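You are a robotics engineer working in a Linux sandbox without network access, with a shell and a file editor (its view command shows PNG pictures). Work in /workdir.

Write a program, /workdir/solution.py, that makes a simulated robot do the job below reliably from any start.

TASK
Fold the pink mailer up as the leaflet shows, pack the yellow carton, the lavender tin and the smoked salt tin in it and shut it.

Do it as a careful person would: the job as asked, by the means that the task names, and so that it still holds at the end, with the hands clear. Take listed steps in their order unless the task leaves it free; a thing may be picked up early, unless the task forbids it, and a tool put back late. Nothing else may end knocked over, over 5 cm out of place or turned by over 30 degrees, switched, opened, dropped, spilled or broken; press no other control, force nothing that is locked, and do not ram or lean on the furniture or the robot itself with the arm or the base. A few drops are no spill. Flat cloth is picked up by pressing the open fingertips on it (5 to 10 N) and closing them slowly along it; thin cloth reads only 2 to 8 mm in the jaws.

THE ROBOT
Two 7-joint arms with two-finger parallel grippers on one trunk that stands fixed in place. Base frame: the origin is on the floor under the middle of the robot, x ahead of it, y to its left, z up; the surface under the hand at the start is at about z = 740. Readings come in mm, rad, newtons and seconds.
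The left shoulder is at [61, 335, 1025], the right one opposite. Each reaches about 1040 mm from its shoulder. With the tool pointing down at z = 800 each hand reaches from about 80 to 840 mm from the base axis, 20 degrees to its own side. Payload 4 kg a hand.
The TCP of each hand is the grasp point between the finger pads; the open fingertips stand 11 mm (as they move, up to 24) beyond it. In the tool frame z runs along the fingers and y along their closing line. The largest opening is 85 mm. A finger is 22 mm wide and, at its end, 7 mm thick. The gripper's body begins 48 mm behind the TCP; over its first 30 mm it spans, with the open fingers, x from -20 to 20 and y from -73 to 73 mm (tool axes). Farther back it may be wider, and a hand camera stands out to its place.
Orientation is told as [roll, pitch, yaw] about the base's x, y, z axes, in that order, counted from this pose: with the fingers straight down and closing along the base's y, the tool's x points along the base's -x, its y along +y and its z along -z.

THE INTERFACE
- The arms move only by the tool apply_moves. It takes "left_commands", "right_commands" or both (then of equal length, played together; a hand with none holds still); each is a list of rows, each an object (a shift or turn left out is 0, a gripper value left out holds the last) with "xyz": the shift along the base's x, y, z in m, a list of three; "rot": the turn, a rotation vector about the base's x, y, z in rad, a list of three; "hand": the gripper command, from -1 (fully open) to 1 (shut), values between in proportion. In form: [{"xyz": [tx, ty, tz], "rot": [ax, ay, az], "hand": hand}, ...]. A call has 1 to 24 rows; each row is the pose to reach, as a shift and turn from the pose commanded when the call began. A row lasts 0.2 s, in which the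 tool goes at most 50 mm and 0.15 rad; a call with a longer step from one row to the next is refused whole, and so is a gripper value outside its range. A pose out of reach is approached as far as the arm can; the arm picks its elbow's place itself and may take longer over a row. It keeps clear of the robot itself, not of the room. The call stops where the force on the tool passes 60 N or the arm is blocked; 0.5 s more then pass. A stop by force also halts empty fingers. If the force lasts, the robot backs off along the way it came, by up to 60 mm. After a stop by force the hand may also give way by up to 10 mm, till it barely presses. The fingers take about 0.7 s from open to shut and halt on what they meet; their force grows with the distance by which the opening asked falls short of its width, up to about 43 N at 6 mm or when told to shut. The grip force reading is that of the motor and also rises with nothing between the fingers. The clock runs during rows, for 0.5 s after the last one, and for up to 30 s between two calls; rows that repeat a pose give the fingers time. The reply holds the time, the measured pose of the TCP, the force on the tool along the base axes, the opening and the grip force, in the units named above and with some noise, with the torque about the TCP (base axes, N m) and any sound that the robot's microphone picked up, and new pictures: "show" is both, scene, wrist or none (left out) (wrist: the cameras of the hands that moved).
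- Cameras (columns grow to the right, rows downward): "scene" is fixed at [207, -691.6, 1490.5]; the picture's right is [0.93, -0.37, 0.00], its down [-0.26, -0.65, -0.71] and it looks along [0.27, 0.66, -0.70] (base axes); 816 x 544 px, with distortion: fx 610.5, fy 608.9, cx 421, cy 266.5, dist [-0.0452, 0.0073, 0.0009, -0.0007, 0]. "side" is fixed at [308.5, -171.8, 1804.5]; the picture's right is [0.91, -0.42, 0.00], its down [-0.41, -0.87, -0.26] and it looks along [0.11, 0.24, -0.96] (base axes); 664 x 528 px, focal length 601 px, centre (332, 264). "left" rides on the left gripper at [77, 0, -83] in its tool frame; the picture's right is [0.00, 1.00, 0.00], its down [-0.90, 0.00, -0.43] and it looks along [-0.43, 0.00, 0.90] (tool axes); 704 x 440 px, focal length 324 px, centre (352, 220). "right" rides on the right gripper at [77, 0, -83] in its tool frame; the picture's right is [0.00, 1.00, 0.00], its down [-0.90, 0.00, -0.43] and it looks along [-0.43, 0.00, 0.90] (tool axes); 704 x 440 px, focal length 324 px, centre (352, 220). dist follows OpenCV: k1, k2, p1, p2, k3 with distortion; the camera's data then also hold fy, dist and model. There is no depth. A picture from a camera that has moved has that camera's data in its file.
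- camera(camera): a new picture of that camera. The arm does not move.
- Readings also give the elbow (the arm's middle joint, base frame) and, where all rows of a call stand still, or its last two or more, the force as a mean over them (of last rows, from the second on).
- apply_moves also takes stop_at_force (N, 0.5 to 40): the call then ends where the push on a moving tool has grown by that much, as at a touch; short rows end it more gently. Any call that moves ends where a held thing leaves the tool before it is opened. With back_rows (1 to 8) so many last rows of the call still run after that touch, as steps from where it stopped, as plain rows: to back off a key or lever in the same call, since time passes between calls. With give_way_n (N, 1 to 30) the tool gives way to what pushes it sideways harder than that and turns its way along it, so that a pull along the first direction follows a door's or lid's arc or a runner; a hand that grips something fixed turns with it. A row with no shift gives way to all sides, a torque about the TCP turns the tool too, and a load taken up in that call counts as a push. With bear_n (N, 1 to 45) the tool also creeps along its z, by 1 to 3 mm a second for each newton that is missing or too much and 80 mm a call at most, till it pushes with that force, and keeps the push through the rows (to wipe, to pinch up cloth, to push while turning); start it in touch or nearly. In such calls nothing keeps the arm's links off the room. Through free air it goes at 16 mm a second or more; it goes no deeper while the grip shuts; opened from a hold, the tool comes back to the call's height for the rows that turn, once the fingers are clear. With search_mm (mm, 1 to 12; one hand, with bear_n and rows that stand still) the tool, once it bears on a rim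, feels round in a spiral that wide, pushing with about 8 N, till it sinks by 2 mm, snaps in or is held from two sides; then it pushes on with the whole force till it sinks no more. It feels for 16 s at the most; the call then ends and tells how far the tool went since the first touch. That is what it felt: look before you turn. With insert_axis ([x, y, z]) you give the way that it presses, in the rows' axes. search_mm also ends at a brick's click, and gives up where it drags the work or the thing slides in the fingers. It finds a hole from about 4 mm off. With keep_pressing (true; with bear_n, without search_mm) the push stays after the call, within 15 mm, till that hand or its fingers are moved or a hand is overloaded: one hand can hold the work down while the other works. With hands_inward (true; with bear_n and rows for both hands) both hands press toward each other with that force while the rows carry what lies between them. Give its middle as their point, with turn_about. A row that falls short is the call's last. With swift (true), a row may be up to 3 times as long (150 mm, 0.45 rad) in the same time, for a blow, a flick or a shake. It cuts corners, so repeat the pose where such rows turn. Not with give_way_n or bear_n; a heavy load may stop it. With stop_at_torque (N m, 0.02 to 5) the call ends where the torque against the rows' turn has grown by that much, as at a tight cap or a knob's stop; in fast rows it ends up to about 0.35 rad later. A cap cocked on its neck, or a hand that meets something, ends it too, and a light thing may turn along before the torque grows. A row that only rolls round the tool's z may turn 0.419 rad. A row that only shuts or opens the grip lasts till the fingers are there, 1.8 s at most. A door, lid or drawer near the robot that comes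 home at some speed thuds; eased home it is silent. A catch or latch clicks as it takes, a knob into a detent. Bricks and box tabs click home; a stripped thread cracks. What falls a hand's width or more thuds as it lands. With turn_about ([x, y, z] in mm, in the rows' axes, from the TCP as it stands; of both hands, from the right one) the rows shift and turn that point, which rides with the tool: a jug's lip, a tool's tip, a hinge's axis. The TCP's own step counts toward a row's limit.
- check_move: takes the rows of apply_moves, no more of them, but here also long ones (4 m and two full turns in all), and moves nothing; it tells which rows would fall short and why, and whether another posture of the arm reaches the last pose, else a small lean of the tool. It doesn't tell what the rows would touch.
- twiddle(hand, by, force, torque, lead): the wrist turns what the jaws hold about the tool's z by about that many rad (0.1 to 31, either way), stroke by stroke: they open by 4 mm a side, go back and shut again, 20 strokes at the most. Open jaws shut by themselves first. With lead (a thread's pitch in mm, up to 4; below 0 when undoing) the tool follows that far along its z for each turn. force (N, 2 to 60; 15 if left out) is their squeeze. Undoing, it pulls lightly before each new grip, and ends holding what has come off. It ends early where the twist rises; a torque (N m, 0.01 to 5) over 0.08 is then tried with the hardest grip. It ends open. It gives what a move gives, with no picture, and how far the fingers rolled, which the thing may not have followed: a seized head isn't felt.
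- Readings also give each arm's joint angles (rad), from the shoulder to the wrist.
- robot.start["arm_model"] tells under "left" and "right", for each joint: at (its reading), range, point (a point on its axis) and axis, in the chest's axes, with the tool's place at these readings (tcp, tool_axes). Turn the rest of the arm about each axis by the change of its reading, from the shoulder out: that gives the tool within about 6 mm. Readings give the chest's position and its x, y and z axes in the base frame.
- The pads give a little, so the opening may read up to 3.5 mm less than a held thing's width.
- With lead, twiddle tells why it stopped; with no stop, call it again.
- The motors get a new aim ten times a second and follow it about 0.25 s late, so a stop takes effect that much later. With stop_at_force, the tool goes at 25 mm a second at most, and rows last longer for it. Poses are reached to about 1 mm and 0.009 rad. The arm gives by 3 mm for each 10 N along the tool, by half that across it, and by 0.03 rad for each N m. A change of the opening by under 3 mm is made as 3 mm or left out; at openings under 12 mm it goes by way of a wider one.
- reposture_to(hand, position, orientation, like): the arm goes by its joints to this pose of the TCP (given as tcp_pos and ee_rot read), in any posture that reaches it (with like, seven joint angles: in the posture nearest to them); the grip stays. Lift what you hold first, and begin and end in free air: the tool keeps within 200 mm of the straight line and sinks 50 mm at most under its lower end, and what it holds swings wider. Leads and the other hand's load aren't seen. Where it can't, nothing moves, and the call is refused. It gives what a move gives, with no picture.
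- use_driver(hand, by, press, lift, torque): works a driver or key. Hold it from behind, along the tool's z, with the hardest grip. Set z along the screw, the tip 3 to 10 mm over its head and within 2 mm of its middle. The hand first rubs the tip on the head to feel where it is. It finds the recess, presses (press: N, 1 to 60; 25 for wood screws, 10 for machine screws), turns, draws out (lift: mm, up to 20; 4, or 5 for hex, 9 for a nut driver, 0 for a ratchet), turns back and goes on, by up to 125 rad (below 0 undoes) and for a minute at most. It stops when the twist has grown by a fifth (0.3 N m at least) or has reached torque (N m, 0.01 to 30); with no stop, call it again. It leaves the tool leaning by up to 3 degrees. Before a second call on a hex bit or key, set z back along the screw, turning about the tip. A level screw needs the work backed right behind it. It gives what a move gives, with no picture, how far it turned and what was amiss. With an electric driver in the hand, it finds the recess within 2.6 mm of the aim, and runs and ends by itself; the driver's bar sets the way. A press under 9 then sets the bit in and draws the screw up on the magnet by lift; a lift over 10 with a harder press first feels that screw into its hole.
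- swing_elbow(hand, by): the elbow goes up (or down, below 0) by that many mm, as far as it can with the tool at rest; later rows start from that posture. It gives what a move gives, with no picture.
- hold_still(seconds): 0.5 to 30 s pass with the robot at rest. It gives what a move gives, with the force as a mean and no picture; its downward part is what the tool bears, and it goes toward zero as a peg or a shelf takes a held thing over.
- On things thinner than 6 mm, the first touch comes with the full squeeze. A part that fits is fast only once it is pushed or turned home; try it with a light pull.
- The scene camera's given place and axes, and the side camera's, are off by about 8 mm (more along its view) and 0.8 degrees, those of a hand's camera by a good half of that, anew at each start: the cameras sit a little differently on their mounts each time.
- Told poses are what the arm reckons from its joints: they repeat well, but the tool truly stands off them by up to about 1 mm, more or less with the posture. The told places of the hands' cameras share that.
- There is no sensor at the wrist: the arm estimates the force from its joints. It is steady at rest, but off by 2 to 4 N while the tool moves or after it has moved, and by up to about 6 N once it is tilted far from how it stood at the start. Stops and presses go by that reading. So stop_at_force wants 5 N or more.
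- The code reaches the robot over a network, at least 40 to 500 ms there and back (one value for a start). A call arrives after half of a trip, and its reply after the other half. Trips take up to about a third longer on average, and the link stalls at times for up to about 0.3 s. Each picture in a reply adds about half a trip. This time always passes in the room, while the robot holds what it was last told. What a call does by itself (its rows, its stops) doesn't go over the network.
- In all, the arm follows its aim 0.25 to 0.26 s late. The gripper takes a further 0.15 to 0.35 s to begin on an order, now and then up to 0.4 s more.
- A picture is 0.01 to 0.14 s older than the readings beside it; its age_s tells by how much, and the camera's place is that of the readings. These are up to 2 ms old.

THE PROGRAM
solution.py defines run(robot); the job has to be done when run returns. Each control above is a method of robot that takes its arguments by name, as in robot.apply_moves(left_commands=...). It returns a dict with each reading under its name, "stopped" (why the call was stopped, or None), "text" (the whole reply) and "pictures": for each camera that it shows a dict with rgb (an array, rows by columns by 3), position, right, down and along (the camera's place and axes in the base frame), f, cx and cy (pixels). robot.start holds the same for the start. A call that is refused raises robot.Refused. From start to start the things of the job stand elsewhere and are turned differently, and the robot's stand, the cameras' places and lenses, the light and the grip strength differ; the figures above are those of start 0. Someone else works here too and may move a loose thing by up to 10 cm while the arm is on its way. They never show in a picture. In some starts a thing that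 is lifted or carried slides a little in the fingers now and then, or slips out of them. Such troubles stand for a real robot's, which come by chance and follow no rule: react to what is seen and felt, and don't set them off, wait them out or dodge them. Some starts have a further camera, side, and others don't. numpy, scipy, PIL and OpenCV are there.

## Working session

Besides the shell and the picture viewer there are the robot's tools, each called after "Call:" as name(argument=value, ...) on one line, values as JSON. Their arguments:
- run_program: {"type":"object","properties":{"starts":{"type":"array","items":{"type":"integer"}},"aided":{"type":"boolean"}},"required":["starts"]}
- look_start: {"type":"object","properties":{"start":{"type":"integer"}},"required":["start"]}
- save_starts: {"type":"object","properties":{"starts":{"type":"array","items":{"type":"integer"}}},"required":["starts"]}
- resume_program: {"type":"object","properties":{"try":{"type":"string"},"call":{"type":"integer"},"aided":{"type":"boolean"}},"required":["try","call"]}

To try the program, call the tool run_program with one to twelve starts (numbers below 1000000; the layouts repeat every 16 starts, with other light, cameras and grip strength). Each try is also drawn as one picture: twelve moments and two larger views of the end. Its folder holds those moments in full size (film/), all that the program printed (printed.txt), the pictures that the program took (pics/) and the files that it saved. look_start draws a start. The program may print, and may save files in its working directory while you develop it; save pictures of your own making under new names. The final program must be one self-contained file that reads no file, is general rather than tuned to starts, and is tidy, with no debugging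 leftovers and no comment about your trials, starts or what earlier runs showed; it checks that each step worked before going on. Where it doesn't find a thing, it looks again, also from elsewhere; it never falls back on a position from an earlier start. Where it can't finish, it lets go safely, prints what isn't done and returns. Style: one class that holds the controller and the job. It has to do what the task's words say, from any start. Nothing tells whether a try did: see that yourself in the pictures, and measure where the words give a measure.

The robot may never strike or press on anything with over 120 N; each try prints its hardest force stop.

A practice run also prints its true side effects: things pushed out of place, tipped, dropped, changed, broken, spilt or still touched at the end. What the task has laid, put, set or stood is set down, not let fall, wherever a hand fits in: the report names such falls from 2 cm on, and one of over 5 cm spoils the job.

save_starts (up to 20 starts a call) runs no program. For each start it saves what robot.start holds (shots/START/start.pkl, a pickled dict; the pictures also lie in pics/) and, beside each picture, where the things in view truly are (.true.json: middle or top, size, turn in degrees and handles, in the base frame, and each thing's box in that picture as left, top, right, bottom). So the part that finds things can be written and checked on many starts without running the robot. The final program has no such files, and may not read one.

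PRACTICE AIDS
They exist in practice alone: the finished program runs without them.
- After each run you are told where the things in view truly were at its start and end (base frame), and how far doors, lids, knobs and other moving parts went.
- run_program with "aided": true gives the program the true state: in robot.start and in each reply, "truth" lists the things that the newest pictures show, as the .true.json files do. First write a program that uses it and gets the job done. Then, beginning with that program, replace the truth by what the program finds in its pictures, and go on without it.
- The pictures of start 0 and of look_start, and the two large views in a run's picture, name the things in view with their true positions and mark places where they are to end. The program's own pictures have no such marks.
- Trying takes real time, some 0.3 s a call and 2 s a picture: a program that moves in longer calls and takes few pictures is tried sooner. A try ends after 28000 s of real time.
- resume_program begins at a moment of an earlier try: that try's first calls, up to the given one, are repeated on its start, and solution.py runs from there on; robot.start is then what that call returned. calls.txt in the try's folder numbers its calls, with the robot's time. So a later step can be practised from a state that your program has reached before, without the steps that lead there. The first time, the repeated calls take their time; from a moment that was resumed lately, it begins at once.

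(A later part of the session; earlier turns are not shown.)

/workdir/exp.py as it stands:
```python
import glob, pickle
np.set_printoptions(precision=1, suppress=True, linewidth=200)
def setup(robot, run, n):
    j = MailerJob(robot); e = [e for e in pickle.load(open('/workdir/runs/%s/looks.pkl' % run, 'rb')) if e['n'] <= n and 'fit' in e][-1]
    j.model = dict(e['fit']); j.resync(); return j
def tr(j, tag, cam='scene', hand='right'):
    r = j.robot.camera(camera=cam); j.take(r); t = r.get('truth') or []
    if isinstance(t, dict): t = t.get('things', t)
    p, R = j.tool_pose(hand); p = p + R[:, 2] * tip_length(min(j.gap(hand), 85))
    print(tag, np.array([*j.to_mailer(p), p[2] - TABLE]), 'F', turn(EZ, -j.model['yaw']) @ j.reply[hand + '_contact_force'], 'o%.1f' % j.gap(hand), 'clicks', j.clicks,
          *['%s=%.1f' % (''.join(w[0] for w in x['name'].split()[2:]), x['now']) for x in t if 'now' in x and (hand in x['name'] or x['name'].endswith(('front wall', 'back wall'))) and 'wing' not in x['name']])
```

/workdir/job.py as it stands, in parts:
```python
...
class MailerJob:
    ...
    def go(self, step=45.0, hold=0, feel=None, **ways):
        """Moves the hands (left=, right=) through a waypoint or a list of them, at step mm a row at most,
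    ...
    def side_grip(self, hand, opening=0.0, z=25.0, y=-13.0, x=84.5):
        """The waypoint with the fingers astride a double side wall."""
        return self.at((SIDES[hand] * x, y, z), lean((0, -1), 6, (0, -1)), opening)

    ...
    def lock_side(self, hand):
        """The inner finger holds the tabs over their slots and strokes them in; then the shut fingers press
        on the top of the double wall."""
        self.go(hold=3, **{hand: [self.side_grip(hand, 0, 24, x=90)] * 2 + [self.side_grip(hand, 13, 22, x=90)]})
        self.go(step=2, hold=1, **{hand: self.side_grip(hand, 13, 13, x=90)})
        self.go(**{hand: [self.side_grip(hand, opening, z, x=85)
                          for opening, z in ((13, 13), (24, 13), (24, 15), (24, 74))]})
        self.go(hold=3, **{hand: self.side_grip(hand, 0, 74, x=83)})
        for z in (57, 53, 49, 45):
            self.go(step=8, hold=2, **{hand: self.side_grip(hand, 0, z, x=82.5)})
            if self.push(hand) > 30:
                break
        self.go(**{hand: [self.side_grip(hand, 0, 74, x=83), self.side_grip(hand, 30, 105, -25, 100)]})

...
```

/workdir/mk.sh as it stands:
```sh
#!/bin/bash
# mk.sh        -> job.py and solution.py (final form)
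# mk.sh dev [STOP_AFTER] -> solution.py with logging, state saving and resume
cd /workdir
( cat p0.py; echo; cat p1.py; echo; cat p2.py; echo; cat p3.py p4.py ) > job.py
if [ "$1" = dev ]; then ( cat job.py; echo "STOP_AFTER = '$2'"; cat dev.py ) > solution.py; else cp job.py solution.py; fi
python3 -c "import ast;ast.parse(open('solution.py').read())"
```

```bash
cd /workdir && awk '/===== folding the right wall/{f=1} /===== folding the left wall/{f=0} f' runs/061_start121/log.txt | sed 's/ L \[[^R]*R/ R/' | cut -c1-200; echo; awk '/===== folding the right wall/{f=1} /===== folding the left wall/{f=0} f' runs/061_start119/log.txt | sed 's/ L \[[^R]*R/ R/' | cut -c1-200 | tail -22; sed -n 5,10p runs/061_start113/log.txt | cut -c1-200
```

```text
[102 215s] ===== folding the right wall
[103 218s]   go R [149.4 -17.1 149.9] F[-0.8 -2.5 -0.2] o28.8
[104 221s]   go R [149.3 -17.2 149.8] F[-1.  -2.5 -0.3] o28.8
[105 222s]   go R [150.7 -15.6 149.9] F[-2.9 -2.3 -1.3] o28.8
[106 222s] LOOK r sup 0.84 cpu 0.0 x=426 y=230 yaw=-90 front=90 back=90 lfe=86 lbe=86 rfe=86 rbe=95 rw=0(6)
[107 225s]   go R [240.4 -10.7  14.2] F[ 0.1 -3.9  1.6] o0.0
[108 226s]   go R [192.2  -9.7  12.6] F[-0.1 -3.7  0.5] o0.0
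[109 227s]   go R [192.3 -10.1  13.1] F[-0.1 -4.3  1.1] o0.0
[110 232s]   go R [215.  -12.1 120.9] F[ 2.1 -0.7  1. ] o30.4
[111 232s] LOOK r sup 0.93 cpu 0.2 x=426 y=230 yaw=-90 front=90 back=91 lfe=86 lbe=86 rfe=85 rbe=95 ro=40(12) rt=2 ri=2 rw=0(6)
[112 236s]   go R [241.7 -12.1  30.6] F[ 0.7 -2.2  2.1] o55.6
[113 239s]   go R [101.5 -11.2  91.3] F[ 2.4 -2.1  1.8] o55.3
[114 241s]   go R [ 71.7 -12.5  57.5] F[ 0.4 -2.3  6. ] o55.6
[115 243s]   go R [ 76.1 -13.5  19.8] F[-3.3 -1.3  3.7] o30.8
[116 246s]   go R [ 85.7 -13.3  25.2] F[-3.1 -1.3 -1.9] o9.2
[117 248s]   go R [ 88.  -13.4  23.6] F[-4.3 -2.3  0.6] o14.0
[118 249s]   go R [ 88.2 -12.5  16.5] F[-3.8 -1.4  5.7] o14.0
[119 251s]   go R [ 85.9 -13.   74.5] F[ 1.4 -1.4  1. ] o23.9
[120 253s]   go R [ 84.1 -13.3  74.6] F[ 2.4 -1.4  1.5] o0.0
[121 254s]   go R [ 82.6 -13.3  64.5] F[ 5.2 -3.2 15.6] o0.0
[122 256s]   go R [ 82.2 -13.3  64.4] F[ 7.2 -4.5 22. ] o0.0
[123 257s]   go R [ 82.1 -13.   64.3] F[ 6.8 -4.2 27.2] o0.0
[124 258s]   go R [ 81.6 -13.   64.1] F[ 8.8 -5.1 33.5] o0.0
[125 259s]   go R [100.3 -25.4 105.1] F[-0.4 -0.1  0.7] o30.1
[126 261s]   go R [100.3 -25.4 105. ] F[-0.3 -0.1  0.7] o30.1
[127 262s]   go R [100.3 -25.4 105.1] F[-0.3  0.3  1.3] o30.1
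[128 265s]   go R [150.9 -16.3 150.5] F[-1.9 -3.4  1.3] o30.1
[130 265s] LOOK lr sup 0.84 cpu 0.4 x=426 y=231 yaw=-90 front=90 back=88 lfe=86 lbe=85 rfe=85 rbe=95 ro=50 rt=57(51) ri=57(64) rw=0(6)
[131 268s]   go R [151.3 -16.1 150.4] F[-1.  -2.4  2.5] o30.1
[132 269s]   go R [151.2 -16.1 150.4] F[-0.1 -2.6  2.3] o30.1
[133 271s]   go R [149.8 -15.2 149.5] F[ 0.5 -2.1  2.1] o30.1
[134 271s] LOOK r sup 0.80 cpu 0.0 x=426 y=230 yaw=-90 front=90 back=89 lfe=86 lbe=85 rfe=85 rbe=95 ro=51 rt=57(51) ri=57(64) rw=0(6)
[135 276s]   go R [196.3 -12.1  46.4] F[-0.6 -1.1  2.1] o56.0
[136 278s]   go R [ 68.6 -11.4  56.6] F[ 3.1 -1.8  3.3] o56.0
[137 280s]   go R [ 71.1 -11.9  55.9] F[ 0.7 -1.4  1.4] o56.0
[138 283s]   go R [ 75.2 -12.9  19.2] F[-0.5 -2.   1.9] o30.4
[139 285s]   go R [ 84.6 -12.9  25.5] F[-3.1 -1.7 -0.7] o9.2
[140 287s]   go R [ 88.2 -13.5  22.3] F[-3.5 -1.2  2.2] o13.7
[141 289s] heard: click, click
[141 289s]   go R [ 88.3 -13.2  14.7] F[-4.2 -1.4  4.3] o13.7
[142 291s]   go R [ 84.7 -13.2  74. ] F[0.4 0.7 0.3] o23.6
[143 292s]   go R [ 82.4 -13.   74.4] F[ 0.4 -0.2  0.9] o0.0
[144 294s]   go R [ 81.3 -12.5  65.6] F[ 0.9 -1.1 14.4] o0.0
[145 295s]   go R [ 81.1 -12.4  65.1] F[ 2.6 -1.8 20.3] o0.0
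[146 296s]   go R [ 80.7 -12.6  64.1] F[ 4.4 -2.6 26.2] o0.0
[147 297s]   go R [ 80.7 -12.6  64. ] F[ 6.3 -3.6 32. ] o0.0
[148 299s]   go R [ 99.5 -25.  104.3] F[-2.2 -0.7 -0.7] o30.1
[149 300s]   go R [ 99.5 -25.  104.2] F[-2.3 -0.6 -0.8] o30.1
[150 301s]   go R [ 99.4 -24.9 104.3] F[-2.7 -0.9 -0.8] o30.1
[151 304s]   go R [149.4 -16.5 149.6] F[-1.  -0.3  1.8] o30.1
[153 304s] LOOK lr sup 0.85 cpu 0.3 x=426 y=230 yaw=-90 front=90 back=89 lfe=86 lbe=85 rfe=90 rbe=90 ro=90 rt=90 ri=90(86) rw=0(6)
[153 304s] DONE 102-153 304s right wall x2 sup 0.85 ro=90(90) rt=90(93) ri=90(86)

[110 230s]   go R [214.3 -11.5 119.7] F[ 0.6  1.4 -1.8] o30.4
[111 230s] LOOK r sup 0.96 cpu 0.2 x=457 y=231 yaw=-90 front=89 back=89 lfe=88 lbe=85 rfe=85 rbe=96 ro=40(12) rt=1 ri=2
[112 234s]   go R [239.8 -12.3  30.2] F[ 0.8  0.8 -1.3] o55.2
[113 237s]   go R [100.7 -11.5  91.2] F[ 2.6  1.8 -2.1] o54.7
[114 239s]   go R [ 69.9 -12.2  56.5] F[0.7 0.1 1.6] o55.6
[115 242s]   go R [ 75.2 -13.3  19.6] F[-1.5  0.4  0.5] o30.4
[116 244s]   go R [ 85.  -12.9  25. ] F[-0.9  0.6 -2.1] o9.2
[117 246s]   go R [ 88.5 -13.2  22.1] F[-1.5  0.7 -0.5] o14.0
[118 248s] heard: click, click
[118 248s]   go R [ 88.6 -13.2  13.6] F[-2.2  1.1  1.2] o14.0
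[119 249s]   go R [ 84.6 -13.5  74.2] F[ 0.1 -1.  -1.7] o23.9
[120 251s]   go R [ 82.1 -13.   73.9] F[-0.  -0.7 -1.2] o0.0
[121 252s]   go R [ 81.  -13.   65.7] F[ 2.4 -2.7 11.6] o0.0
[122 254s]   go R [ 80.6 -13.1  64.6] F[ 3.6 -2.7 17.4] o0.0
[123 255s]   go R [ 80.5 -13.   64.5] F[ 5.7 -3.7 23.5] o0.0
[124 256s]   go R [ 80.4 -13.   64.4] F[ 7.  -4.3 28. ] o0.0
[125 258s]   go R [ 99.6 -24.7 105. ] F[ 0.6  0.6 -1.4] o30.0
[126 259s]   go R [ 99.6 -24.8 104.8] F[ 0.6  0.7 -1.4] o30.0
[127 260s]   go R [ 99.6 -24.8 104.8] F[ 1.4 -0.6 -2. ] o30.0
[128 263s]   go R [150.1 -15.5 149.7] F[ 0.3 -0.1 -0.3] o30.0
[130 263s] LOOK lr sup 0.94 cpu 0.3 x=457 y=230 yaw=-90 front=89 back=89 lfe=88 lbe=85 rfe=90 rbe=90 ro=89 rt=90(93) ri=90(86)
[130 263s] DONE 102-130 263s right wall x1 sup 0.94 ro=89(90) rt=90(93) ri=90(86)
[11 15s] ===== raising the front wall
[12 22s]   go L [-0.9 32.4 42.5] F[0.6 1.6 2.3] o0.0 R [  26.7 -132.9  110.5] F[-2.   1.1  0.6] o0.0
[13 23s]   go L [-0.8 32.9  3.5] F[-4.2 -2.1 24.7] o0.0 R [  26.5 -133.2  110.9] F[-2.1  1.   0.9] o0.0
[14 23s] LOOK r sup 0.79 cpu 0.0 x=447 y=102 yaw=-85
[15 25s]   go L [ 0.6 32.4  3.5] F[-4.5 -1.9 24.7] o0.0 R [  25.9 -133.1   11.3] F[-0.   0.9  0. ] o0.0
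[16 26s]   go L [ 0.6 32.3  3.3] F[-3.5  2.  33.7] o0.0 R [  26.2 -132.8    0.8] F[-0.7  0.7  4.2] o0.0
```

```bash
cd /workdir && cat > t1.py <<'E'
import glob,re
for f in sorted(glob.glob('runs/05[2-9]*/log.txt')+glob.glob('runs/06*/log.txt')):
    L=open(f).read().splitlines(); side=None
    for i,l in enumerate(L):
        m=re.search(r'===== (.*)',l)
        if m: side={'folding the right wall':'R','folding the left wall':'L'}.get(m.group(1))
        if not side or ' go ' not in l: continue
        def P(l):
            m=re.search(side+r' \[([^\]]*)\] F\[([^\]]*)\] o([\d.]+)',l); return [float(v) for v in (m.group(1)+' '+m.group(2)+' '+m.group(3)).split()]
        p=P(l)
        if 10<p[2]<19 and 12<p[6]<16 and 84<abs(p[0])<92:
            g=[k for k in range(i-1,i-6,-1) if ' go ' in L[k]][:2]; a,b=P(L[g[1]]),P(L[g[0]])
            heard=[x.split('heard:')[1] for x in L[g[1]-1:i] if 'heard' in x]; later=[x.split('heard:')[1] for x in L[i:i+8] if 'heard' in x]
            print(f[5:17],side,'sq x%.1f z%.1f o%.1f'%(abs(a[0]),a[2],a[6]),'| x%.1f z%.1f o%.1f'%(abs(b[0]),b[2],b[6]),'| x%.1f y%.1f z%.1f Fx%.0f Fz%.0f o%.1f'%(abs(p[0]),p[1],p[2],p[3],p[5],p[6]),heard,later or '')
E
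python3 t1.py | sort -k2,2 -s; for d in runs/055* runs/060*; do python3 -c "
s=''.join(l.split()[-1][0] for l in open('$d/calls.txt') if l.strip()); import re; print('$d'[5:], len(s), len(re.findall('a{15,}',s)), end='; ')"; done
```

```text
052_start47/ L sq x85.4 z25.8 o9.2 | x89.0 z22.5 o13.5 | x88.7 y-12.6 z14.5 Fx5 Fz4 o14.0 [' click, click'] 
052_start48/ L sq x85.5 z25.2 o9.2 | x89.1 z21.8 o14.0 | x88.5 y-13.0 z14.1 Fx2 Fz2 o14.0 [' click, click'] 
052_start49/ L sq x85.0 z25.4 o9.5 | x88.8 z22.6 o14.0 | x88.0 y-13.3 z14.4 Fx3 Fz5 o14.0 [' click, click'] 
052_start50/ L sq x85.3 z25.8 o9.2 | x89.1 z22.3 o14.0 | x88.7 y-12.4 z14.1 Fx5 Fz2 o14.0 [' click, click'] 
052_start51/ L sq x85.3 z25.2 o9.2 | x89.2 z22.6 o14.0 | x88.9 y-12.8 z14.2 Fx0 Fz3 o14.0 [' click, click'] 
052_start52/ L sq x85.3 z24.9 o9.2 | x88.7 z21.9 o13.7 | x88.4 y-12.7 z13.3 Fx2 Fz2 o13.7 [' click, click'] 
052_start53/ L sq x85.8 z25.3 o9.3 | x88.7 z22.4 o13.6 | x88.9 y-12.7 z13.9 Fx4 Fz3 o13.6 [' click, click'] 
052_start54/ L sq x84.6 z25.4 o9.2 | x87.9 z22.3 o13.2 | x87.8 y-12.9 z14.6 Fx4 Fz3 o13.5 [' click, click'] 
052_start56/ L sq x85.5 z25.9 o9.2 | x88.2 z22.5 o13.5 | x88.5 y-13.2 z14.7 Fx3 Fz4 o13.5 [' click, click'] 
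052_start58/ L sq x85.3 z25.2 o9.2 | x88.5 z23.1 o13.6 | x88.1 y-12.9 z14.4 Fx4 Fz3 o13.6 [' click, click'] 
052_start59/ L sq x85.0 z25.3 o9.3 | x88.9 z21.9 o13.9 | x88.9 y-12.3 z13.8 Fx4 Fz3 o13.9 [' click, click'] 
052_start63/ L sq x85.3 z25.6 o9.2 | x88.9 z22.6 o13.6 | x88.6 y-11.7 z14.4 Fx4 Fz2 o13.6 [' click, click'] 
053_start64/ L sq x85.9 z25.0 o9.4 | x89.7 z22.1 o13.7 | x89.3 y-12.8 z13.8 Fx3 Fz0 o14.0 [' click, click'] 
053_start65/ L sq x85.6 z26.0 o9.6 | x88.8 z22.6 o13.6 | x88.5 y-12.5 z14.1 Fx5 Fz4 o13.6 [' click, click'] 
053_start66/ L sq x85.3 z25.6 o9.2 | x88.8 z22.1 o14.0 | x88.8 y-12.5 z13.5 Fx4 Fz3 o14.0 [' click, click'] 
053_start67/ L sq x85.5 z25.3 o9.2 | x89.4 z22.3 o14.0 | x88.9 y-12.5 z14.0 Fx4 Fz0 o13.6 [' click, click'] 
053_start68/ L sq x85.2 z25.2 o9.7 | x88.4 z21.9 o13.7 | x88.6 y-13.1 z14.0 Fx3 Fz3 o14.1 [' click, click'] 
053_start69/ L sq x85.2 z26.3 o9.2 | x89.3 z22.2 o14.0 | x89.0 y-12.3 z14.0 Fx4 Fz3 o14.0 [' click, click'] 
053_start70/ L sq x85.8 z25.0 o9.2 | x89.0 z22.0 o13.6 | x88.9 y-12.6 z14.0 Fx4 Fz2 o13.6 [' click, click'] 
053_start71/ L sq x85.4 z26.3 o9.3 | x89.2 z23.0 o13.3 | x88.8 y-13.3 z14.0 Fx2 Fz4 o13.3 [' click, click'] 
061_start113 L sq x85.3 z25.7 o9.1 | x88.7 z22.8 o13.5 | x88.5 y-12.8 z14.2 Fx3 Fz3 o14.0 [' click, click'] 
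061_start115 L sq x85.7 z25.7 o9.4 | x88.7 z22.4 o13.7 | x89.1 y-13.0 z14.2 Fx0 Fz3 o14.0 [' click, click'] 
061_start119 L sq x85.3 z25.3 o9.2 | x88.6 z22.6 o14.0 | x88.7 y-13.3 z14.1 Fx4 Fz1 o14.0 [' click, click'] 
061_start121 L sq x85.3 z24.7 o9.5 | x88.6 z21.8 o14.0 | x88.2 y-12.3 z14.0 Fx4 Fz3 o14.0 [' click, click'] 
052_start47/ R sq x85.8 z25.0 o9.2 | x89.0 z23.1 o13.5 | x88.9 y-12.3 z14.5 Fx-2 Fz2 o13.5 [' click, click'] 
052_start48/ R sq x84.7 z25.1 o9.2 | x87.7 z23.0 o14.0 | x87.0 y-12.6 z16.5 Fx-4 Fz5 o14.0 [' click, click'] 
052_start49/ R sq x85.5 z24.8 o9.2 | x88.8 z23.0 o14.0 | x88.6 y-13.0 z14.6 Fx-2 Fz2 o14.0 [' click, click'] 
052_start50/ R sq x85.4 z24.8 o9.2 | x88.0 z23.0 o14.0 | x88.2 y-12.6 z16.5 Fx-4 Fz3 o14.0 [' click, click'] 
052_start51/ R sq x85.4 z24.8 o9.2 | x88.7 z22.7 o14.0 | x88.3 y-12.1 z15.0 Fx-4 Fz2 o14.0 [' click, click'] 
052_start52/ R sq x85.5 z24.9 o9.2 | x88.8 z22.9 o13.7 | x89.0 y-12.5 z15.9 Fx-2 Fz4 o13.7 [] [' click, click']
052_start53/ R sq x85.7 z25.3 o9.3 | x88.9 z23.0 o13.6 | x89.1 y-12.4 z13.7 Fx-2 Fz3 o13.6 [' click, click'] 
052_start54/ R sq x85.0 z24.7 o9.2 | x88.0 z23.0 o14.0 | x87.6 y-12.8 z17.2 Fx-5 Fz3 o14.0 [' click, click'] 
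052_start56/ R sq x85.3 z24.0 o9.2 | x88.8 z21.9 o13.5 | x88.8 y-12.5 z13.9 Fx-2 Fz4 o13.5 [' click, click'] 
052_start58/ R sq x85.1 z24.9 o9.2 | x88.5 z23.0 o13.6 | x88.5 y-11.9 z14.9 Fx-2 Fz1 o13.6 [' click, click'] 
052_start59/ R sq x85.2 z24.5 o9.3 | x88.6 z23.1 o13.9 | x88.4 y-12.4 z14.8 Fx-2 Fz3 o13.9 [' click, click'] 
052_start63/ R sq x84.9 z25.5 o9.5 | x88.0 z24.0 o13.6 | x87.9 y-13.2 z15.6 Fx-3 Fz1 o13.6 [' click, click'] 
053_start64/ R sq x85.3 z24.8 o9.4 | x88.8 z23.3 o13.7 | x88.0 y-12.3 z15.0 Fx-3 Fz1 o14.0 [' click, click'] 
053_start65/ R sq x85.0 z25.2 o9.3 | x88.4 z23.5 o13.6 | x88.0 y-12.6 z14.4 Fx-3 Fz2 o13.6 [' click, click'] 
053_start66/ R sq x85.1 z24.6 o9.2 | x88.3 z22.5 o13.6 | x88.1 y-12.6 z14.6 Fx-2 Fz3 o13.6 [' click, click'] 
053_start67/ R sq x85.4 z25.5 o9.2 | x88.9 z23.0 o13.6 | x88.9 y-12.6 z13.9 Fx-3 Fz2 o13.6 [' click, click'] 
053_start68/ R sq x85.8 z24.2 o9.2 | x89.1 z22.9 o13.7 | x88.3 y-13.2 z15.7 Fx-3 Fz4 o13.7 [' click, click'] 
053_start69/ R sq x85.4 z25.4 o9.2 | x88.7 z23.0 o13.2 | x88.4 y-12.8 z14.6 Fx-6 Fz2 o13.2 [' click, click'] 
053_start70/ R sq x85.2 z24.6 o9.2 | x88.4 z22.9 o13.6 | x88.0 y-11.8 z16.4 Fx-5 Fz3 o13.6 [' click, click'] 
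053_start71/ R sq x84.5 z24.3 o9.3 | x87.8 z23.1 o13.9 | x87.0 y-13.0 z15.8 Fx-2 Fz4 o13.6 [' click, click'] 
061_start113 R sq x85.4 z25.0 o9.1 | x88.3 z23.6 o14.0 | x88.2 y-12.4 z15.5 Fx-4 Fz1 o14.0 [' click, click'] 
061_start115 R sq x85.7 z24.9 o9.4 | x89.2 z22.5 o13.7 | x89.5 y-12.3 z14.9 Fx-4 Fz2 o13.7 [' click, click'] 
061_start119 R sq x85.0 z25.0 o9.2 | x88.5 z22.1 o14.0 | x88.6 y-13.2 z13.6 Fx-2 Fz1 o14.0 [' click, click'] 
061_start121 R sq x85.7 z25.2 o9.2 | x88.0 z23.6 o14.0 | x88.2 y-12.5 z16.5 Fx-4 Fz6 o14.0 [] 
061_start121 R sq x84.6 z25.5 o9.2 | x88.2 z22.3 o13.7 | x88.3 y-13.2 z14.7 Fx-4 Fz4 o13.7 [' click, click'] 
055_start100 269 2; 055_start101 269 2; 055_start102 278 2; 055_start103 269 2; 055_start104 278 2; 055_start105 62 0; 055_start106 269 2; 055_start107 282 2; 055_start108 268 2; 055_start109 268 2; 055_start110 268 2; 055_start111 269 2; 060_start112 267 2; 060_start113 290 3; 060_start114 266 2; 060_start115 296 3; 060_start116 271 2; 060_start117 270 2; 060_start118 270 2; 060_start119 280 2; 060_start120 267 2; 060_start121 291 3; 060_start126 270 2; 060_start127 270 2; 
```

```bash
cd /workdir && cat > e.py <<'E'
def run(robot):
    j = setup(robot, '061_start121', 116); h = 'right'
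    j.aim[h] = j.side_grip(h, 0, 26, x=85); tr(j, 'start')
    j.go(hold=3, **{h: [j.side_grip(h, 0, 24, x=90)] * 2 + [j.side_grip(h, 13, 22, x=90)]}); tr(j, 'pre')
    for z, x in ((13, 90), (10, 90), (7, 90), (7, 92), (7, 94)):
        j.go(step=2, hold=1, **{h: j.side_grip(h, 13, z, x=x)}); tr(j, 'z%d x%d' % (z, x))
        if j.clicks: break
E
cat job.py exp.py e.py > solution.py
```

```text
(no output)
```

Call:
resume_program(try="061_start121", call=116, aided=true)

```text
start 121: the program ran to its end; ended at 255 s after 13 calls; force stops 0; side effects: gift box front is still touched; gift box right inner is still touched; picture: runs/062_start121/film.png
truly, at the start (base frame, mm): pink mailer middle [312.0, 215.0, 741.0], turned -99.0 degrees; yellow carton middle [390.0, -310.0, 755.0], turned 2.0 degrees; pink mailer inside top [316.0, 214.0, 743.0], turned -99.0 degrees; lavender tin middle [384.0, -150.0, 756.0], turned 2.0 degrees; smoked salt tin middle [387.0, -230.0, 756.0], turned 2.0 degrees; pink mailer lid middle [477.0, 190.0, 741.0], turned to -0.0 degrees (shut 90.0, open 0.0); pink mailer tuck flap middle [556.0, 178.0, 741.0], turned to -0.0 degrees (shut 90.0, open 0.0); pink mailer left lid wing middle [493.0, 288.0, 741.0], turned to 0.0 degrees (shut 90.0, open 0.0); orange prep tray middle [387.0, -232.0, 745.0], turned 2.0 degrees; pink mailer back wall middle [396.0, 202.0, 741.0], turned to -0.0 degrees (shut 90.0, open 0.0); pink mailer right lid wing middle [463.0, 91.0, 741.0], turned to 0.0 degrees (shut 90.0, open 0.0); mailer leaflet middle [749.0, 141.0, 873.0], turned -94.0 degrees; pink mailer left back ear middle [410.0, 310.0, 741.0], turned to 0.0 degrees (shut 90.0, open 0.0); pink mailer right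 back ear middle [377.0, 95.0, 741.0], turned to 0.0 degrees (shut 90.0, open 0.0); napkin middle [576.0, -434.0, 757.0], its own corners [[554.0, -435.0, 740.0], [509.0, -507.0, 741.0], [603.0, -436.0, 741.0], [611.0, -310.0, 743.0]], 23% lying open; pink mailer left outer wall middle [330.0, 333.0, 741.0], turned to -0.0 degrees (shut 90.0, open 0.0)
truly, at the end (base frame, mm): pink mailer middle [424.0, 227.0, 742.0], turned -91.0 degrees; yellow carton middle [390.0, -310.0, 755.0], turned 2.0 degrees; pink mailer inside top [428.0, 227.0, 743.0], turned -91.0 degrees; lavender tin middle [384.0, -150.0, 756.0], turned 2.0 degrees; smoked salt tin middle [387.0, -230.0, 756.0], turned 2.0 degrees; pink mailer right outer wall middle [423.0, 139.0, 773.0], turned to 89.8 degrees (shut 90.0, open 0.0); pink mailer right inner wall middle [423.0, 145.0, 775.0], turned to 105.0 degrees (shut 90.0, open 0.0); pink mailer right front ear middle [393.0, 142.0, 771.0], turned to 89.5 degrees (shut 90.0, open 0.0); pink mailer right wall top middle [423.0, 142.0, 804.0], turned to 75.2 degrees (shut 90.0, open 0.0); pink mailer front wall middle [370.0, 228.0, 772.0], turned to 90.2 degrees (shut 90.0, open 0.0); pink mailer right back ear middle [454.0, 142.0, 772.0], turned to 89.5 degrees (shut 90.0, open 0.0); pink mailer left front ear middle [395.0, 314.0, 771.0], turned to 85.1 degrees (shut 90.0, open 0.0); pink mailer left back ear middle [456.0, 314.0, 771.0], turned to 85.2 degrees (shut 90.0, open 0.0); pink mailer left outer wall middle [425.0, 346.0, 742.0], turned to 0.8 degrees (shut 90.0, open 0.0); pink mailer right lid wing middle [477.0, 127.0, 856.0], turned to 6.4 degrees (shut 90.0, open 0.0); pink mailer back wall middle [479.0, 226.0, 772.0],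 turned to 88.4 degrees (shut 90.0, open 0.0)
truly, parts that move: pink mailer lid turns from 90 (shut) to 0 (open) degrees: -0 at the start, -1 to 8.7 on the way, 0.3 at the end; pink mailer tuck flap turns from 90 (shut) to 0 (open) degrees: -0 at the start, -0 to 2.7 on the way, 1.1 at the end; pink mailer left lid wing turns from 90 (shut) to 0 (open) degrees: 0 at the start, 0 to 1 on the way, 0.8 at the end; pink mailer back wall turns from 90 (shut) to 0 (open) degrees: -0 at the start, -0.1 to 163.8 on the way, 88.4 at the end; pink mailer right lid wing turns from 90 (shut) to 0 (open) degrees: 0 at the start, 0 to 6.4 on the way, 6.4 at the end; pink mailer left back ear turns from 90 (shut) to 0 (open) degrees: 0 at the start, -78.8 to 157.2 on the way, 85.2 at the end; pink mailer right back ear turns from 90 (shut) to 0 (open) degrees: 0 at the start, -78.8 to 171.3 on the way, 89.5 at the end; pink mailer left outer wall turns from 90 (shut) to 0 (open) degrees: -0 at the start, -0.1 to 3.5 on the way, 0.8 at the end
start [ 85.6 -13.4  25.5] F [-3.1 -1.3 -1.9] o9.2 clicks 0 riw=110.5 row=90.0 rfe=89.5 rwt=69.6 fw=91.4 rbe=89.5 bw=88.4
pre [ 88.3 -13.6  23.7] F [-4.8 -2.8  1.4] o14.0 clicks 0 riw=110.8 row=90.0 rfe=89.5 rwt=69.2 fw=91.4 rbe=89.5 bw=88.4
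z13 x90 [ 88.  -12.9  16.4] F [-4.1 -1.8  5.7] o14.0 clicks 0 row=90.0 riw=111.2 rfe=89.5 rwt=68.8 fw=91.3 rbe=89.5 bw=88.4
z10 x90 [ 88.3 -12.7  13.5] F [-4.2 -1.5  5.1] o14.0 clicks 0 row=90.0 riw=111.3 rfe=89.5 rwt=68.7 fw=91.3 rbe=89.5 bw=88.4
z7 x90 [ 88.5 -12.9   9.1] F [-3.6  0.3  4.5] o14.0 clicks 0 row=89.8 riw=106.1 rfe=89.5 rwt=74.1 fw=90.3 rbe=89.5 bw=88.4
z7 x92 [ 89.5 -13.3   9.2] F [-5.7  0.5  4.3] o14.4 clicks 0 row=89.8 riw=105.3 rfe=89.5 rwt=74.9 fw=90.2 rbe=89.5 bw=88.4
z7 x94 [ 90.6 -13.6   9.4] F [-7.6  0.3  3.9] o14.4 clicks 0 row=89.8 riw=105.0 rfe=89.5 rwt=75.2 fw=90.2 rbe=89.5 bw=88.4
```

```bash
cd /workdir && cat > e.py <<'E'
def run(robot):
    j = setup(robot, '061_start121', 116); h = 'right'
    j.aim[h] = j.side_grip(h, 0, 26, x=85); tr(j, 'start')
    j.go(hold=3, **{h: [j.side_grip(h, 0, 24, x=90)] * 2 + [j.side_grip(h, 13, 22, x=90)]}); tr(j, 'pre')
    for z, x in ((22, 94), (18, 94), (14, 94), (10, 94), (7, 94), (7, 90), (7, 87), (7, 85), (7, 83)):
        j.go(step=2, hold=1, **{h: j.side_grip(h, 13, z, x=x)}); tr(j, 'z%d x%d' % (z, x))
        if j.clicks: break
E
cat job.py exp.py e.py > solution.py
```

```text
(no output)
```

Call:
resume_program(try="061_start121", call=116, aided=true)

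```text
start 121: the program ran to its end; ended at 253 s after 11 calls; force stops 0; side effects: gift box front is still touched; gift box right inner is still touched; picture: runs/063_start121/film.png
truly, at the start (base frame, mm): pink mailer middle [312.0, 215.0, 741.0], turned -99.0 degrees; yellow carton middle [390.0, -310.0, 755.0], turned 2.0 degrees; pink mailer inside top [316.0, 214.0, 743.0], turned -99.0 degrees; lavender tin middle [384.0, -150.0, 756.0], turned 2.0 degrees; smoked salt tin middle [387.0, -230.0, 756.0], turned 2.0 degrees; pink mailer lid middle [477.0, 190.0, 741.0], turned to -0.0 degrees (shut 90.0, open 0.0); pink mailer tuck flap middle [556.0, 178.0, 741.0], turned to -0.0 degrees (shut 90.0, open 0.0); pink mailer left lid wing middle [493.0, 288.0, 741.0], turned to 0.0 degrees (shut 90.0, open 0.0); orange prep tray middle [387.0, -232.0, 745.0], turned 2.0 degrees; pink mailer back wall middle [396.0, 202.0, 741.0], turned to -0.0 degrees (shut 90.0, open 0.0); pink mailer right lid wing middle [463.0, 91.0, 741.0], turned to 0.0 degrees (shut 90.0, open 0.0); mailer leaflet middle [749.0, 141.0, 873.0], turned -94.0 degrees; pink mailer left back ear middle [410.0, 310.0, 741.0], turned to 0.0 degrees (shut 90.0, open 0.0); pink mailer right back ear middle [377.0, 95.0, 741.0], turned to 0.0 degrees (shut 90.0, open 0.0); napkin middle [576.0, -434.0, 757.0], its own corners [[554.0, -435.0, 740.0], [509.0, -507.0, 741.0], [603.0, -436.0, 741.0], [611.0, -310.0, 743.0]], 23% lying open; pink mailer left outer wall middle [330.0, 333.0, 741.0], turned to -0.0 degrees (shut 90.0, open 0.0)
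truly, at the end (base frame, mm): pink mailer middle [425.0, 228.0, 741.0], turned -90.0 degrees; pink mailer inside top [429.0, 227.0, 743.0], turned -90.0 degrees; pink mailer right outer wall middle [424.0, 139.0, 772.0], turned to 89.7 degrees (shut 90.0, open 0.0); pink mailer right inner wall middle [424.0, 146.0, 774.0], turned to 100.1 degrees (shut 90.0, open 0.0); pink mailer right front ear middle [394.0, 143.0, 771.0], turned to 89.5 degrees (shut 90.0, open 0.0); pink mailer right wall top middle [424.0, 142.0, 803.0], turned to 80.3 degrees (shut 90.0, open 0.0); pink mailer front wall middle [371.0, 228.0, 772.0], turned to 90.2 degrees (shut 90.0, open 0.0); pink mailer left front ear middle [395.0, 315.0, 771.0], turned to 85.1 degrees (shut 90.0, open 0.0); pink mailer left back ear middle [456.0, 314.0, 771.0], turned to 85.2 degrees (shut 90.0, open 0.0); pink mailer right lid wing middle [478.0, 128.0, 855.0], turned to 6.4 degrees (shut 90.0, open 0.0); pink mailer left outer wall middle [425.0, 347.0, 742.0], turned to 0.8 degrees (shut 90.0, open 0.0); pink mailer back wall middle [479.0, 227.0, 772.0], turned to 88.4 degrees (shut 90.0, open 0.0); pink mailer left wall top middle [426.0, 380.0, 743.0], turned to 1.2 degrees (shut 90.0, open 0.0); pink mailer lid middle [481.0, 227.0, 855.0], turned to 0.3 degrees (shut 90.0, open 0.0); pink mailer left lid wing middle [482.0, 326.0, 855.0], turned to 0.8 degrees (shut 90.0, open 0.0); pink mailer left inner wall middle [426.0, 414.0, 744.0], turned to 1.2 degrees (shut 90.0, open 0.0)
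truly, parts that move: pink mailer lid turns from 90 (shut) to 0 (open) degrees: -0 at the start, -0 to 0.3 on the way, 0.3 at the end; pink mailer tuck flap turns from 90 (shut) to 0 (open) degrees: -0 at the start, -0 to -0 on the way, -0 at the end; pink mailer left lid wing turns from 90 (shut) to 0 (open) degrees: 0 at the start, 0 to 0.8 on the way, 0.8 at the end; pink mailer back wall turns from 90 (shut) to 0 (open) degrees: -0 at the start, -0 to 88.4 on the way, 88.4 at the end; pink mailer right lid wing turns from 90 (shut) to 0 (open) degrees: 0 at the start, 0 to 6.4 on the way, 6.4 at the end; pink mailer left back ear turns from 90 (shut) to 0 (open) degrees: 0 at the start, 0 to 85.2 on the way, 85.2 at the end; pink mailer right back ear turns from 90 (shut) to 0 (open) degrees: 0 at the start, 0 to 0 on the way, 0 at the end; pink mailer left outer wall turns from 90 (shut) to 0 (open) degrees: -0 at the start, -0 to 0.9 on the way, 0.8 at the end
start [ 85.6 -13.4  25.5] F [-3.1 -1.3 -1.9] o9.2 clicks 0 riw=110.5 row=90.0 rfe=89.5 rwt=69.6 fw=91.4 bw=88.4
pre [ 88.1 -13.6  23.5] F [-4.2 -2.3  0.7] o14.0 clicks 0 riw=110.8 row=90.0 rfe=89.5 rwt=69.2 fw=91.4 bw=88.4
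z22 x94 [ 90.4 -14.6  24.2] F [-8.6 -1.6  1.6] o14.4 clicks 0 riw=110.9 row=90.0 rfe=89.5 rwt=69.1 fw=91.4 bw=88.4
z18 x94 [ 89.9 -13.9  22.6] F [-7.6 -2.   5.5] o14.4 clicks 0 riw=110.9 row=90.0 rfe=89.5 rwt=69.1 fw=91.4 bw=88.4
z14 x94 [ 90.2 -13.4  19. ] F [-6.6 -1.2  6.7] o14.8 clicks 0 row=89.8 riw=104.9 rfe=89.5 rwt=75.3 fw=90.8 bw=88.4
z10 x94 [ 90.1 -13.3  15.2] F [-5.2  0.   9. ] o14.4 clicks 2 row=89.7 riw=100.1 rfe=89.5 rwt=80.3 fw=90.2 bw=88.4
```

```bash
cd /workdir && python3 - <<'E'
s=open('p3.py').read()
old='''        self.go(step=2, hold=1, **{hand: self.side_grip(hand, 13, 13, x=90)})
'''
new='''        self.go(step=2, hold=1, **{hand: self.side_grip(hand, 13, 13, x=90)})
        if not self.clicks:
            self.go(step=2, hold=1, **{hand: [self.side_grip(hand, 13, z, x=96) for z in (13, 6)]})
'''
assert old in s
s=s.replace(old,new)
open('p3.py','w').write(s)
E
./mk.sh; cat > e.py <<'E'
def run(robot):
    j = setup(robot, '061_start121', 116); h = 'right'
    j.aim[h] = j.side_grip(h, 0, 26, x=85); tr(j, 'start')
    go = j.go
    def logged(**k): go(**k); tr(j, 'go')
    j.go = logged
    j.lock_side(h)
E
cat job.py exp.py e.py > solution.py
```

```text
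(no output)
```

Call:
resume_program(try="061_start121", call=116, aided=true)

```text
start 121: the program ran to its end; ended at 263 s after 21 calls; force stops 0; side effects: gift box front is still touched; picture: runs/064_start121/film.png
truly, at the start (base frame, mm): pink mailer middle [312.0, 215.0, 741.0], turned -99.0 degrees; yellow carton middle [390.0, -310.0, 755.0], turned 2.0 degrees; pink mailer inside top [316.0, 214.0, 743.0], turned -99.0 degrees; lavender tin middle [384.0, -150.0, 756.0], turned 2.0 degrees; smoked salt tin middle [387.0, -230.0, 756.0], turned 2.0 degrees; pink mailer lid middle [477.0, 190.0, 741.0], turned to -0.0 degrees (shut 90.0, open 0.0); pink mailer tuck flap middle [556.0, 178.0, 741.0], turned to -0.0 degrees (shut 90.0, open 0.0); pink mailer left lid wing middle [493.0, 288.0, 741.0], turned to 0.0 degrees (shut 90.0, open 0.0); orange prep tray middle [387.0, -232.0, 745.0], turned 2.0 degrees; pink mailer back wall middle [396.0, 202.0, 741.0], turned to -0.0 degrees (shut 90.0, open 0.0); pink mailer right lid wing middle [463.0, 91.0, 741.0], turned to 0.0 degrees (shut 90.0, open 0.0); mailer leaflet middle [749.0, 141.0, 873.0], turned -94.0 degrees; pink mailer left back ear middle [410.0, 310.0, 741.0], turned to 0.0 degrees (shut 90.0, open 0.0); pink mailer right back ear middle [377.0, 95.0, 741.0], turned to 0.0 degrees (shut 90.0, open 0.0); napkin middle [576.0, -434.0, 757.0], its own corners [[554.0, -435.0, 740.0], [509.0, -507.0, 741.0], [603.0, -436.0, 741.0], [611.0, -310.0, 743.0]], 23% lying open; pink mailer left outer wall middle [330.0, 333.0, 741.0], turned to -0.0 degrees (shut 90.0, open 0.0)
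truly, at the end (base frame, mm): pink mailer middle [425.0, 231.0, 742.0], turned -90.0 degrees; pink mailer inside top [429.0, 231.0, 743.0], turned -90.0 degrees; pink mailer front wall middle [371.0, 231.0, 772.0], turned to 90.1 degrees (shut 90.0, open 0.0); pink mailer left front ear middle [395.0, 317.0, 771.0], turned to 85.1 degrees (shut 90.0, open 0.0); pink mailer right wall top middle [425.0, 145.0, 802.0], turned to 92.7 degrees (shut 90.0, open 0.0); pink mailer right lid wing middle [479.0, 131.0, 855.0], turned to 6.4 degrees (shut 90.0, open 0.0); pink mailer left back ear middle [456.0, 317.0, 771.0], turned to 85.2 degrees (shut 90.0, open 0.0); pink mailer right front ear middle [395.0, 145.0, 771.0], turned to 89.5 degrees (shut 90.0, open 0.0); pink mailer right outer wall middle [425.0, 142.0, 772.0], turned to 89.5 degrees (shut 90.0, open 0.0); pink mailer right inner wall middle [425.0, 149.0, 772.0], turned to 86.6 degrees (shut 90.0, open 0.0); pink mailer left outer wall middle [425.0, 350.0, 742.0], turned to 0.8 degrees (shut 90.0, open 0.0); pink mailer back wall middle [480.0, 231.0, 772.0], turned to 88.4 degrees (shut 90.0, open 0.0); pink mailer lid middle [482.0, 231.0, 855.0], turned to 0.3 degrees (shut 90.0, open 0.0); pink mailer left wall top middle [425.0, 383.0, 743.0], turned to 1.2 degrees (shut 90.0, open 0.0); pink mailer left lid wing middle [481.0, 330.0, 855.0], turned to 0.8 degrees (shut 90.0, open 0.0); pink mailer tuck flap middle [483.0, 231.0, 934.0], turned to 1.0 degrees (shut 90.0, open 0.0)
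truly, parts that move: pink mailer lid turns from 90 (shut) to 0 (open) degrees: -0 at the start, -0 to 0.3 on the way, 0.3 at the end; pink mailer tuck flap turns from 90 (shut) to 0 (open) degrees: -0 at the start, -0 to 1 on the way, 1 at the end; pink mailer left lid wing turns from 90 (shut) to 0 (open) degrees: 0 at the start, 0 to 0.8 on the way, 0.8 at the end; pink mailer back wall turns from 90 (shut) to 0 (open) degrees: -0 at the start, -0 to 88.4 on the way, 88.4 at the end; pink mailer right lid wing turns from 90 (shut) to 0 (open) degrees: 0 at the start, 0 to 6.4 on the way, 6.4 at the end; pink mailer left back ear turns from 90 (shut) to 0 (open) degrees: 0 at the start, 0 to 85.2 on the way, 85.2 at the end; pink mailer right back ear turns from 90 (shut) to 0 (open) degrees: 0 at the start, 0 to 0 on the way, 0 at the end; pink mailer left outer wall turns from 90 (shut) to 0 (open) degrees: -0 at the start, -0 to 0.9 on the way, 0.8 at the end
start [ 85.6 -13.4  25.5] F [-3.1 -1.3 -1.9] o9.2 clicks 0 riw=110.5 row=90.0 rfe=89.5 rwt=69.6 fw=91.4 bw=88.4
go [ 88.1 -13.6  23.5] F [-4.2 -2.3  0.7] o14.0 clicks 0 riw=110.8 row=90.0 rfe=89.5 rwt=69.2 fw=91.4 bw=88.4
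go [ 87.9 -12.6  16.3] F [-3.3 -1.7  5.1] o14.0 clicks 0 row=90.0 riw=111.1 rfe=89.5 rwt=68.9 fw=91.3 bw=88.4
go [ 91.1 -13.1  11.8] F [-8.1 -0.4  8. ] o14.8 clicks 0 row=89.7 riw=101.1 rfe=89.5 rwt=79.2 fw=90.3 bw=88.4
go [ 86.1 -13.2  74.6] F [ 0.7 -0.7 -0.4] o24.5 clicks 0 rwt=79.4 fw=90.0 riw=99.9 row=89.6 rfe=89.5 bw=88.4
go [ 84.  -13.5  74.5] F [ 0.5 -1.6  0. ] o0.0 clicks 0 rwt=79.4 fw=90.0 riw=99.9 row=89.6 rfe=89.5 bw=88.4
go [ 82.2 -13.   65.6] F [ 2.5 -2.7 13.8] o0.0 clicks 2 rwt=81.3 fw=90.1 riw=98.2 row=90.4 rfe=90.1 bw=88.4
go [ 82.  -13.   65.1] F [ 3.9 -3.6 19.6] o0.0 clicks 2 rwt=86.6 fw=90.1 riw=93.8 row=90.4 rfe=90.1 bw=88.4
go [ 81.9 -13.2  64.4] F [ 5.1 -2.9 24.7] o0.0 clicks 2 rwt=92.2 fw=90.1 riw=88.1 row=90.5 rfe=90.1 bw=88.4
go [ 81.8 -13.1  64.2] F [ 7.  -4.  31.4] o0.0 clicks 2 rwt=93.9 fw=90.1 row=90.5 riw=86.4 rfe=90.1 bw=88.4
go [100.4 -25.2 105.7] F [ 0.8 -1.4 -0.1] o30.1 clicks 2 fw=90.1 rwt=92.7 rfe=89.5 row=89.5 riw=86.6 bw=88.4
```

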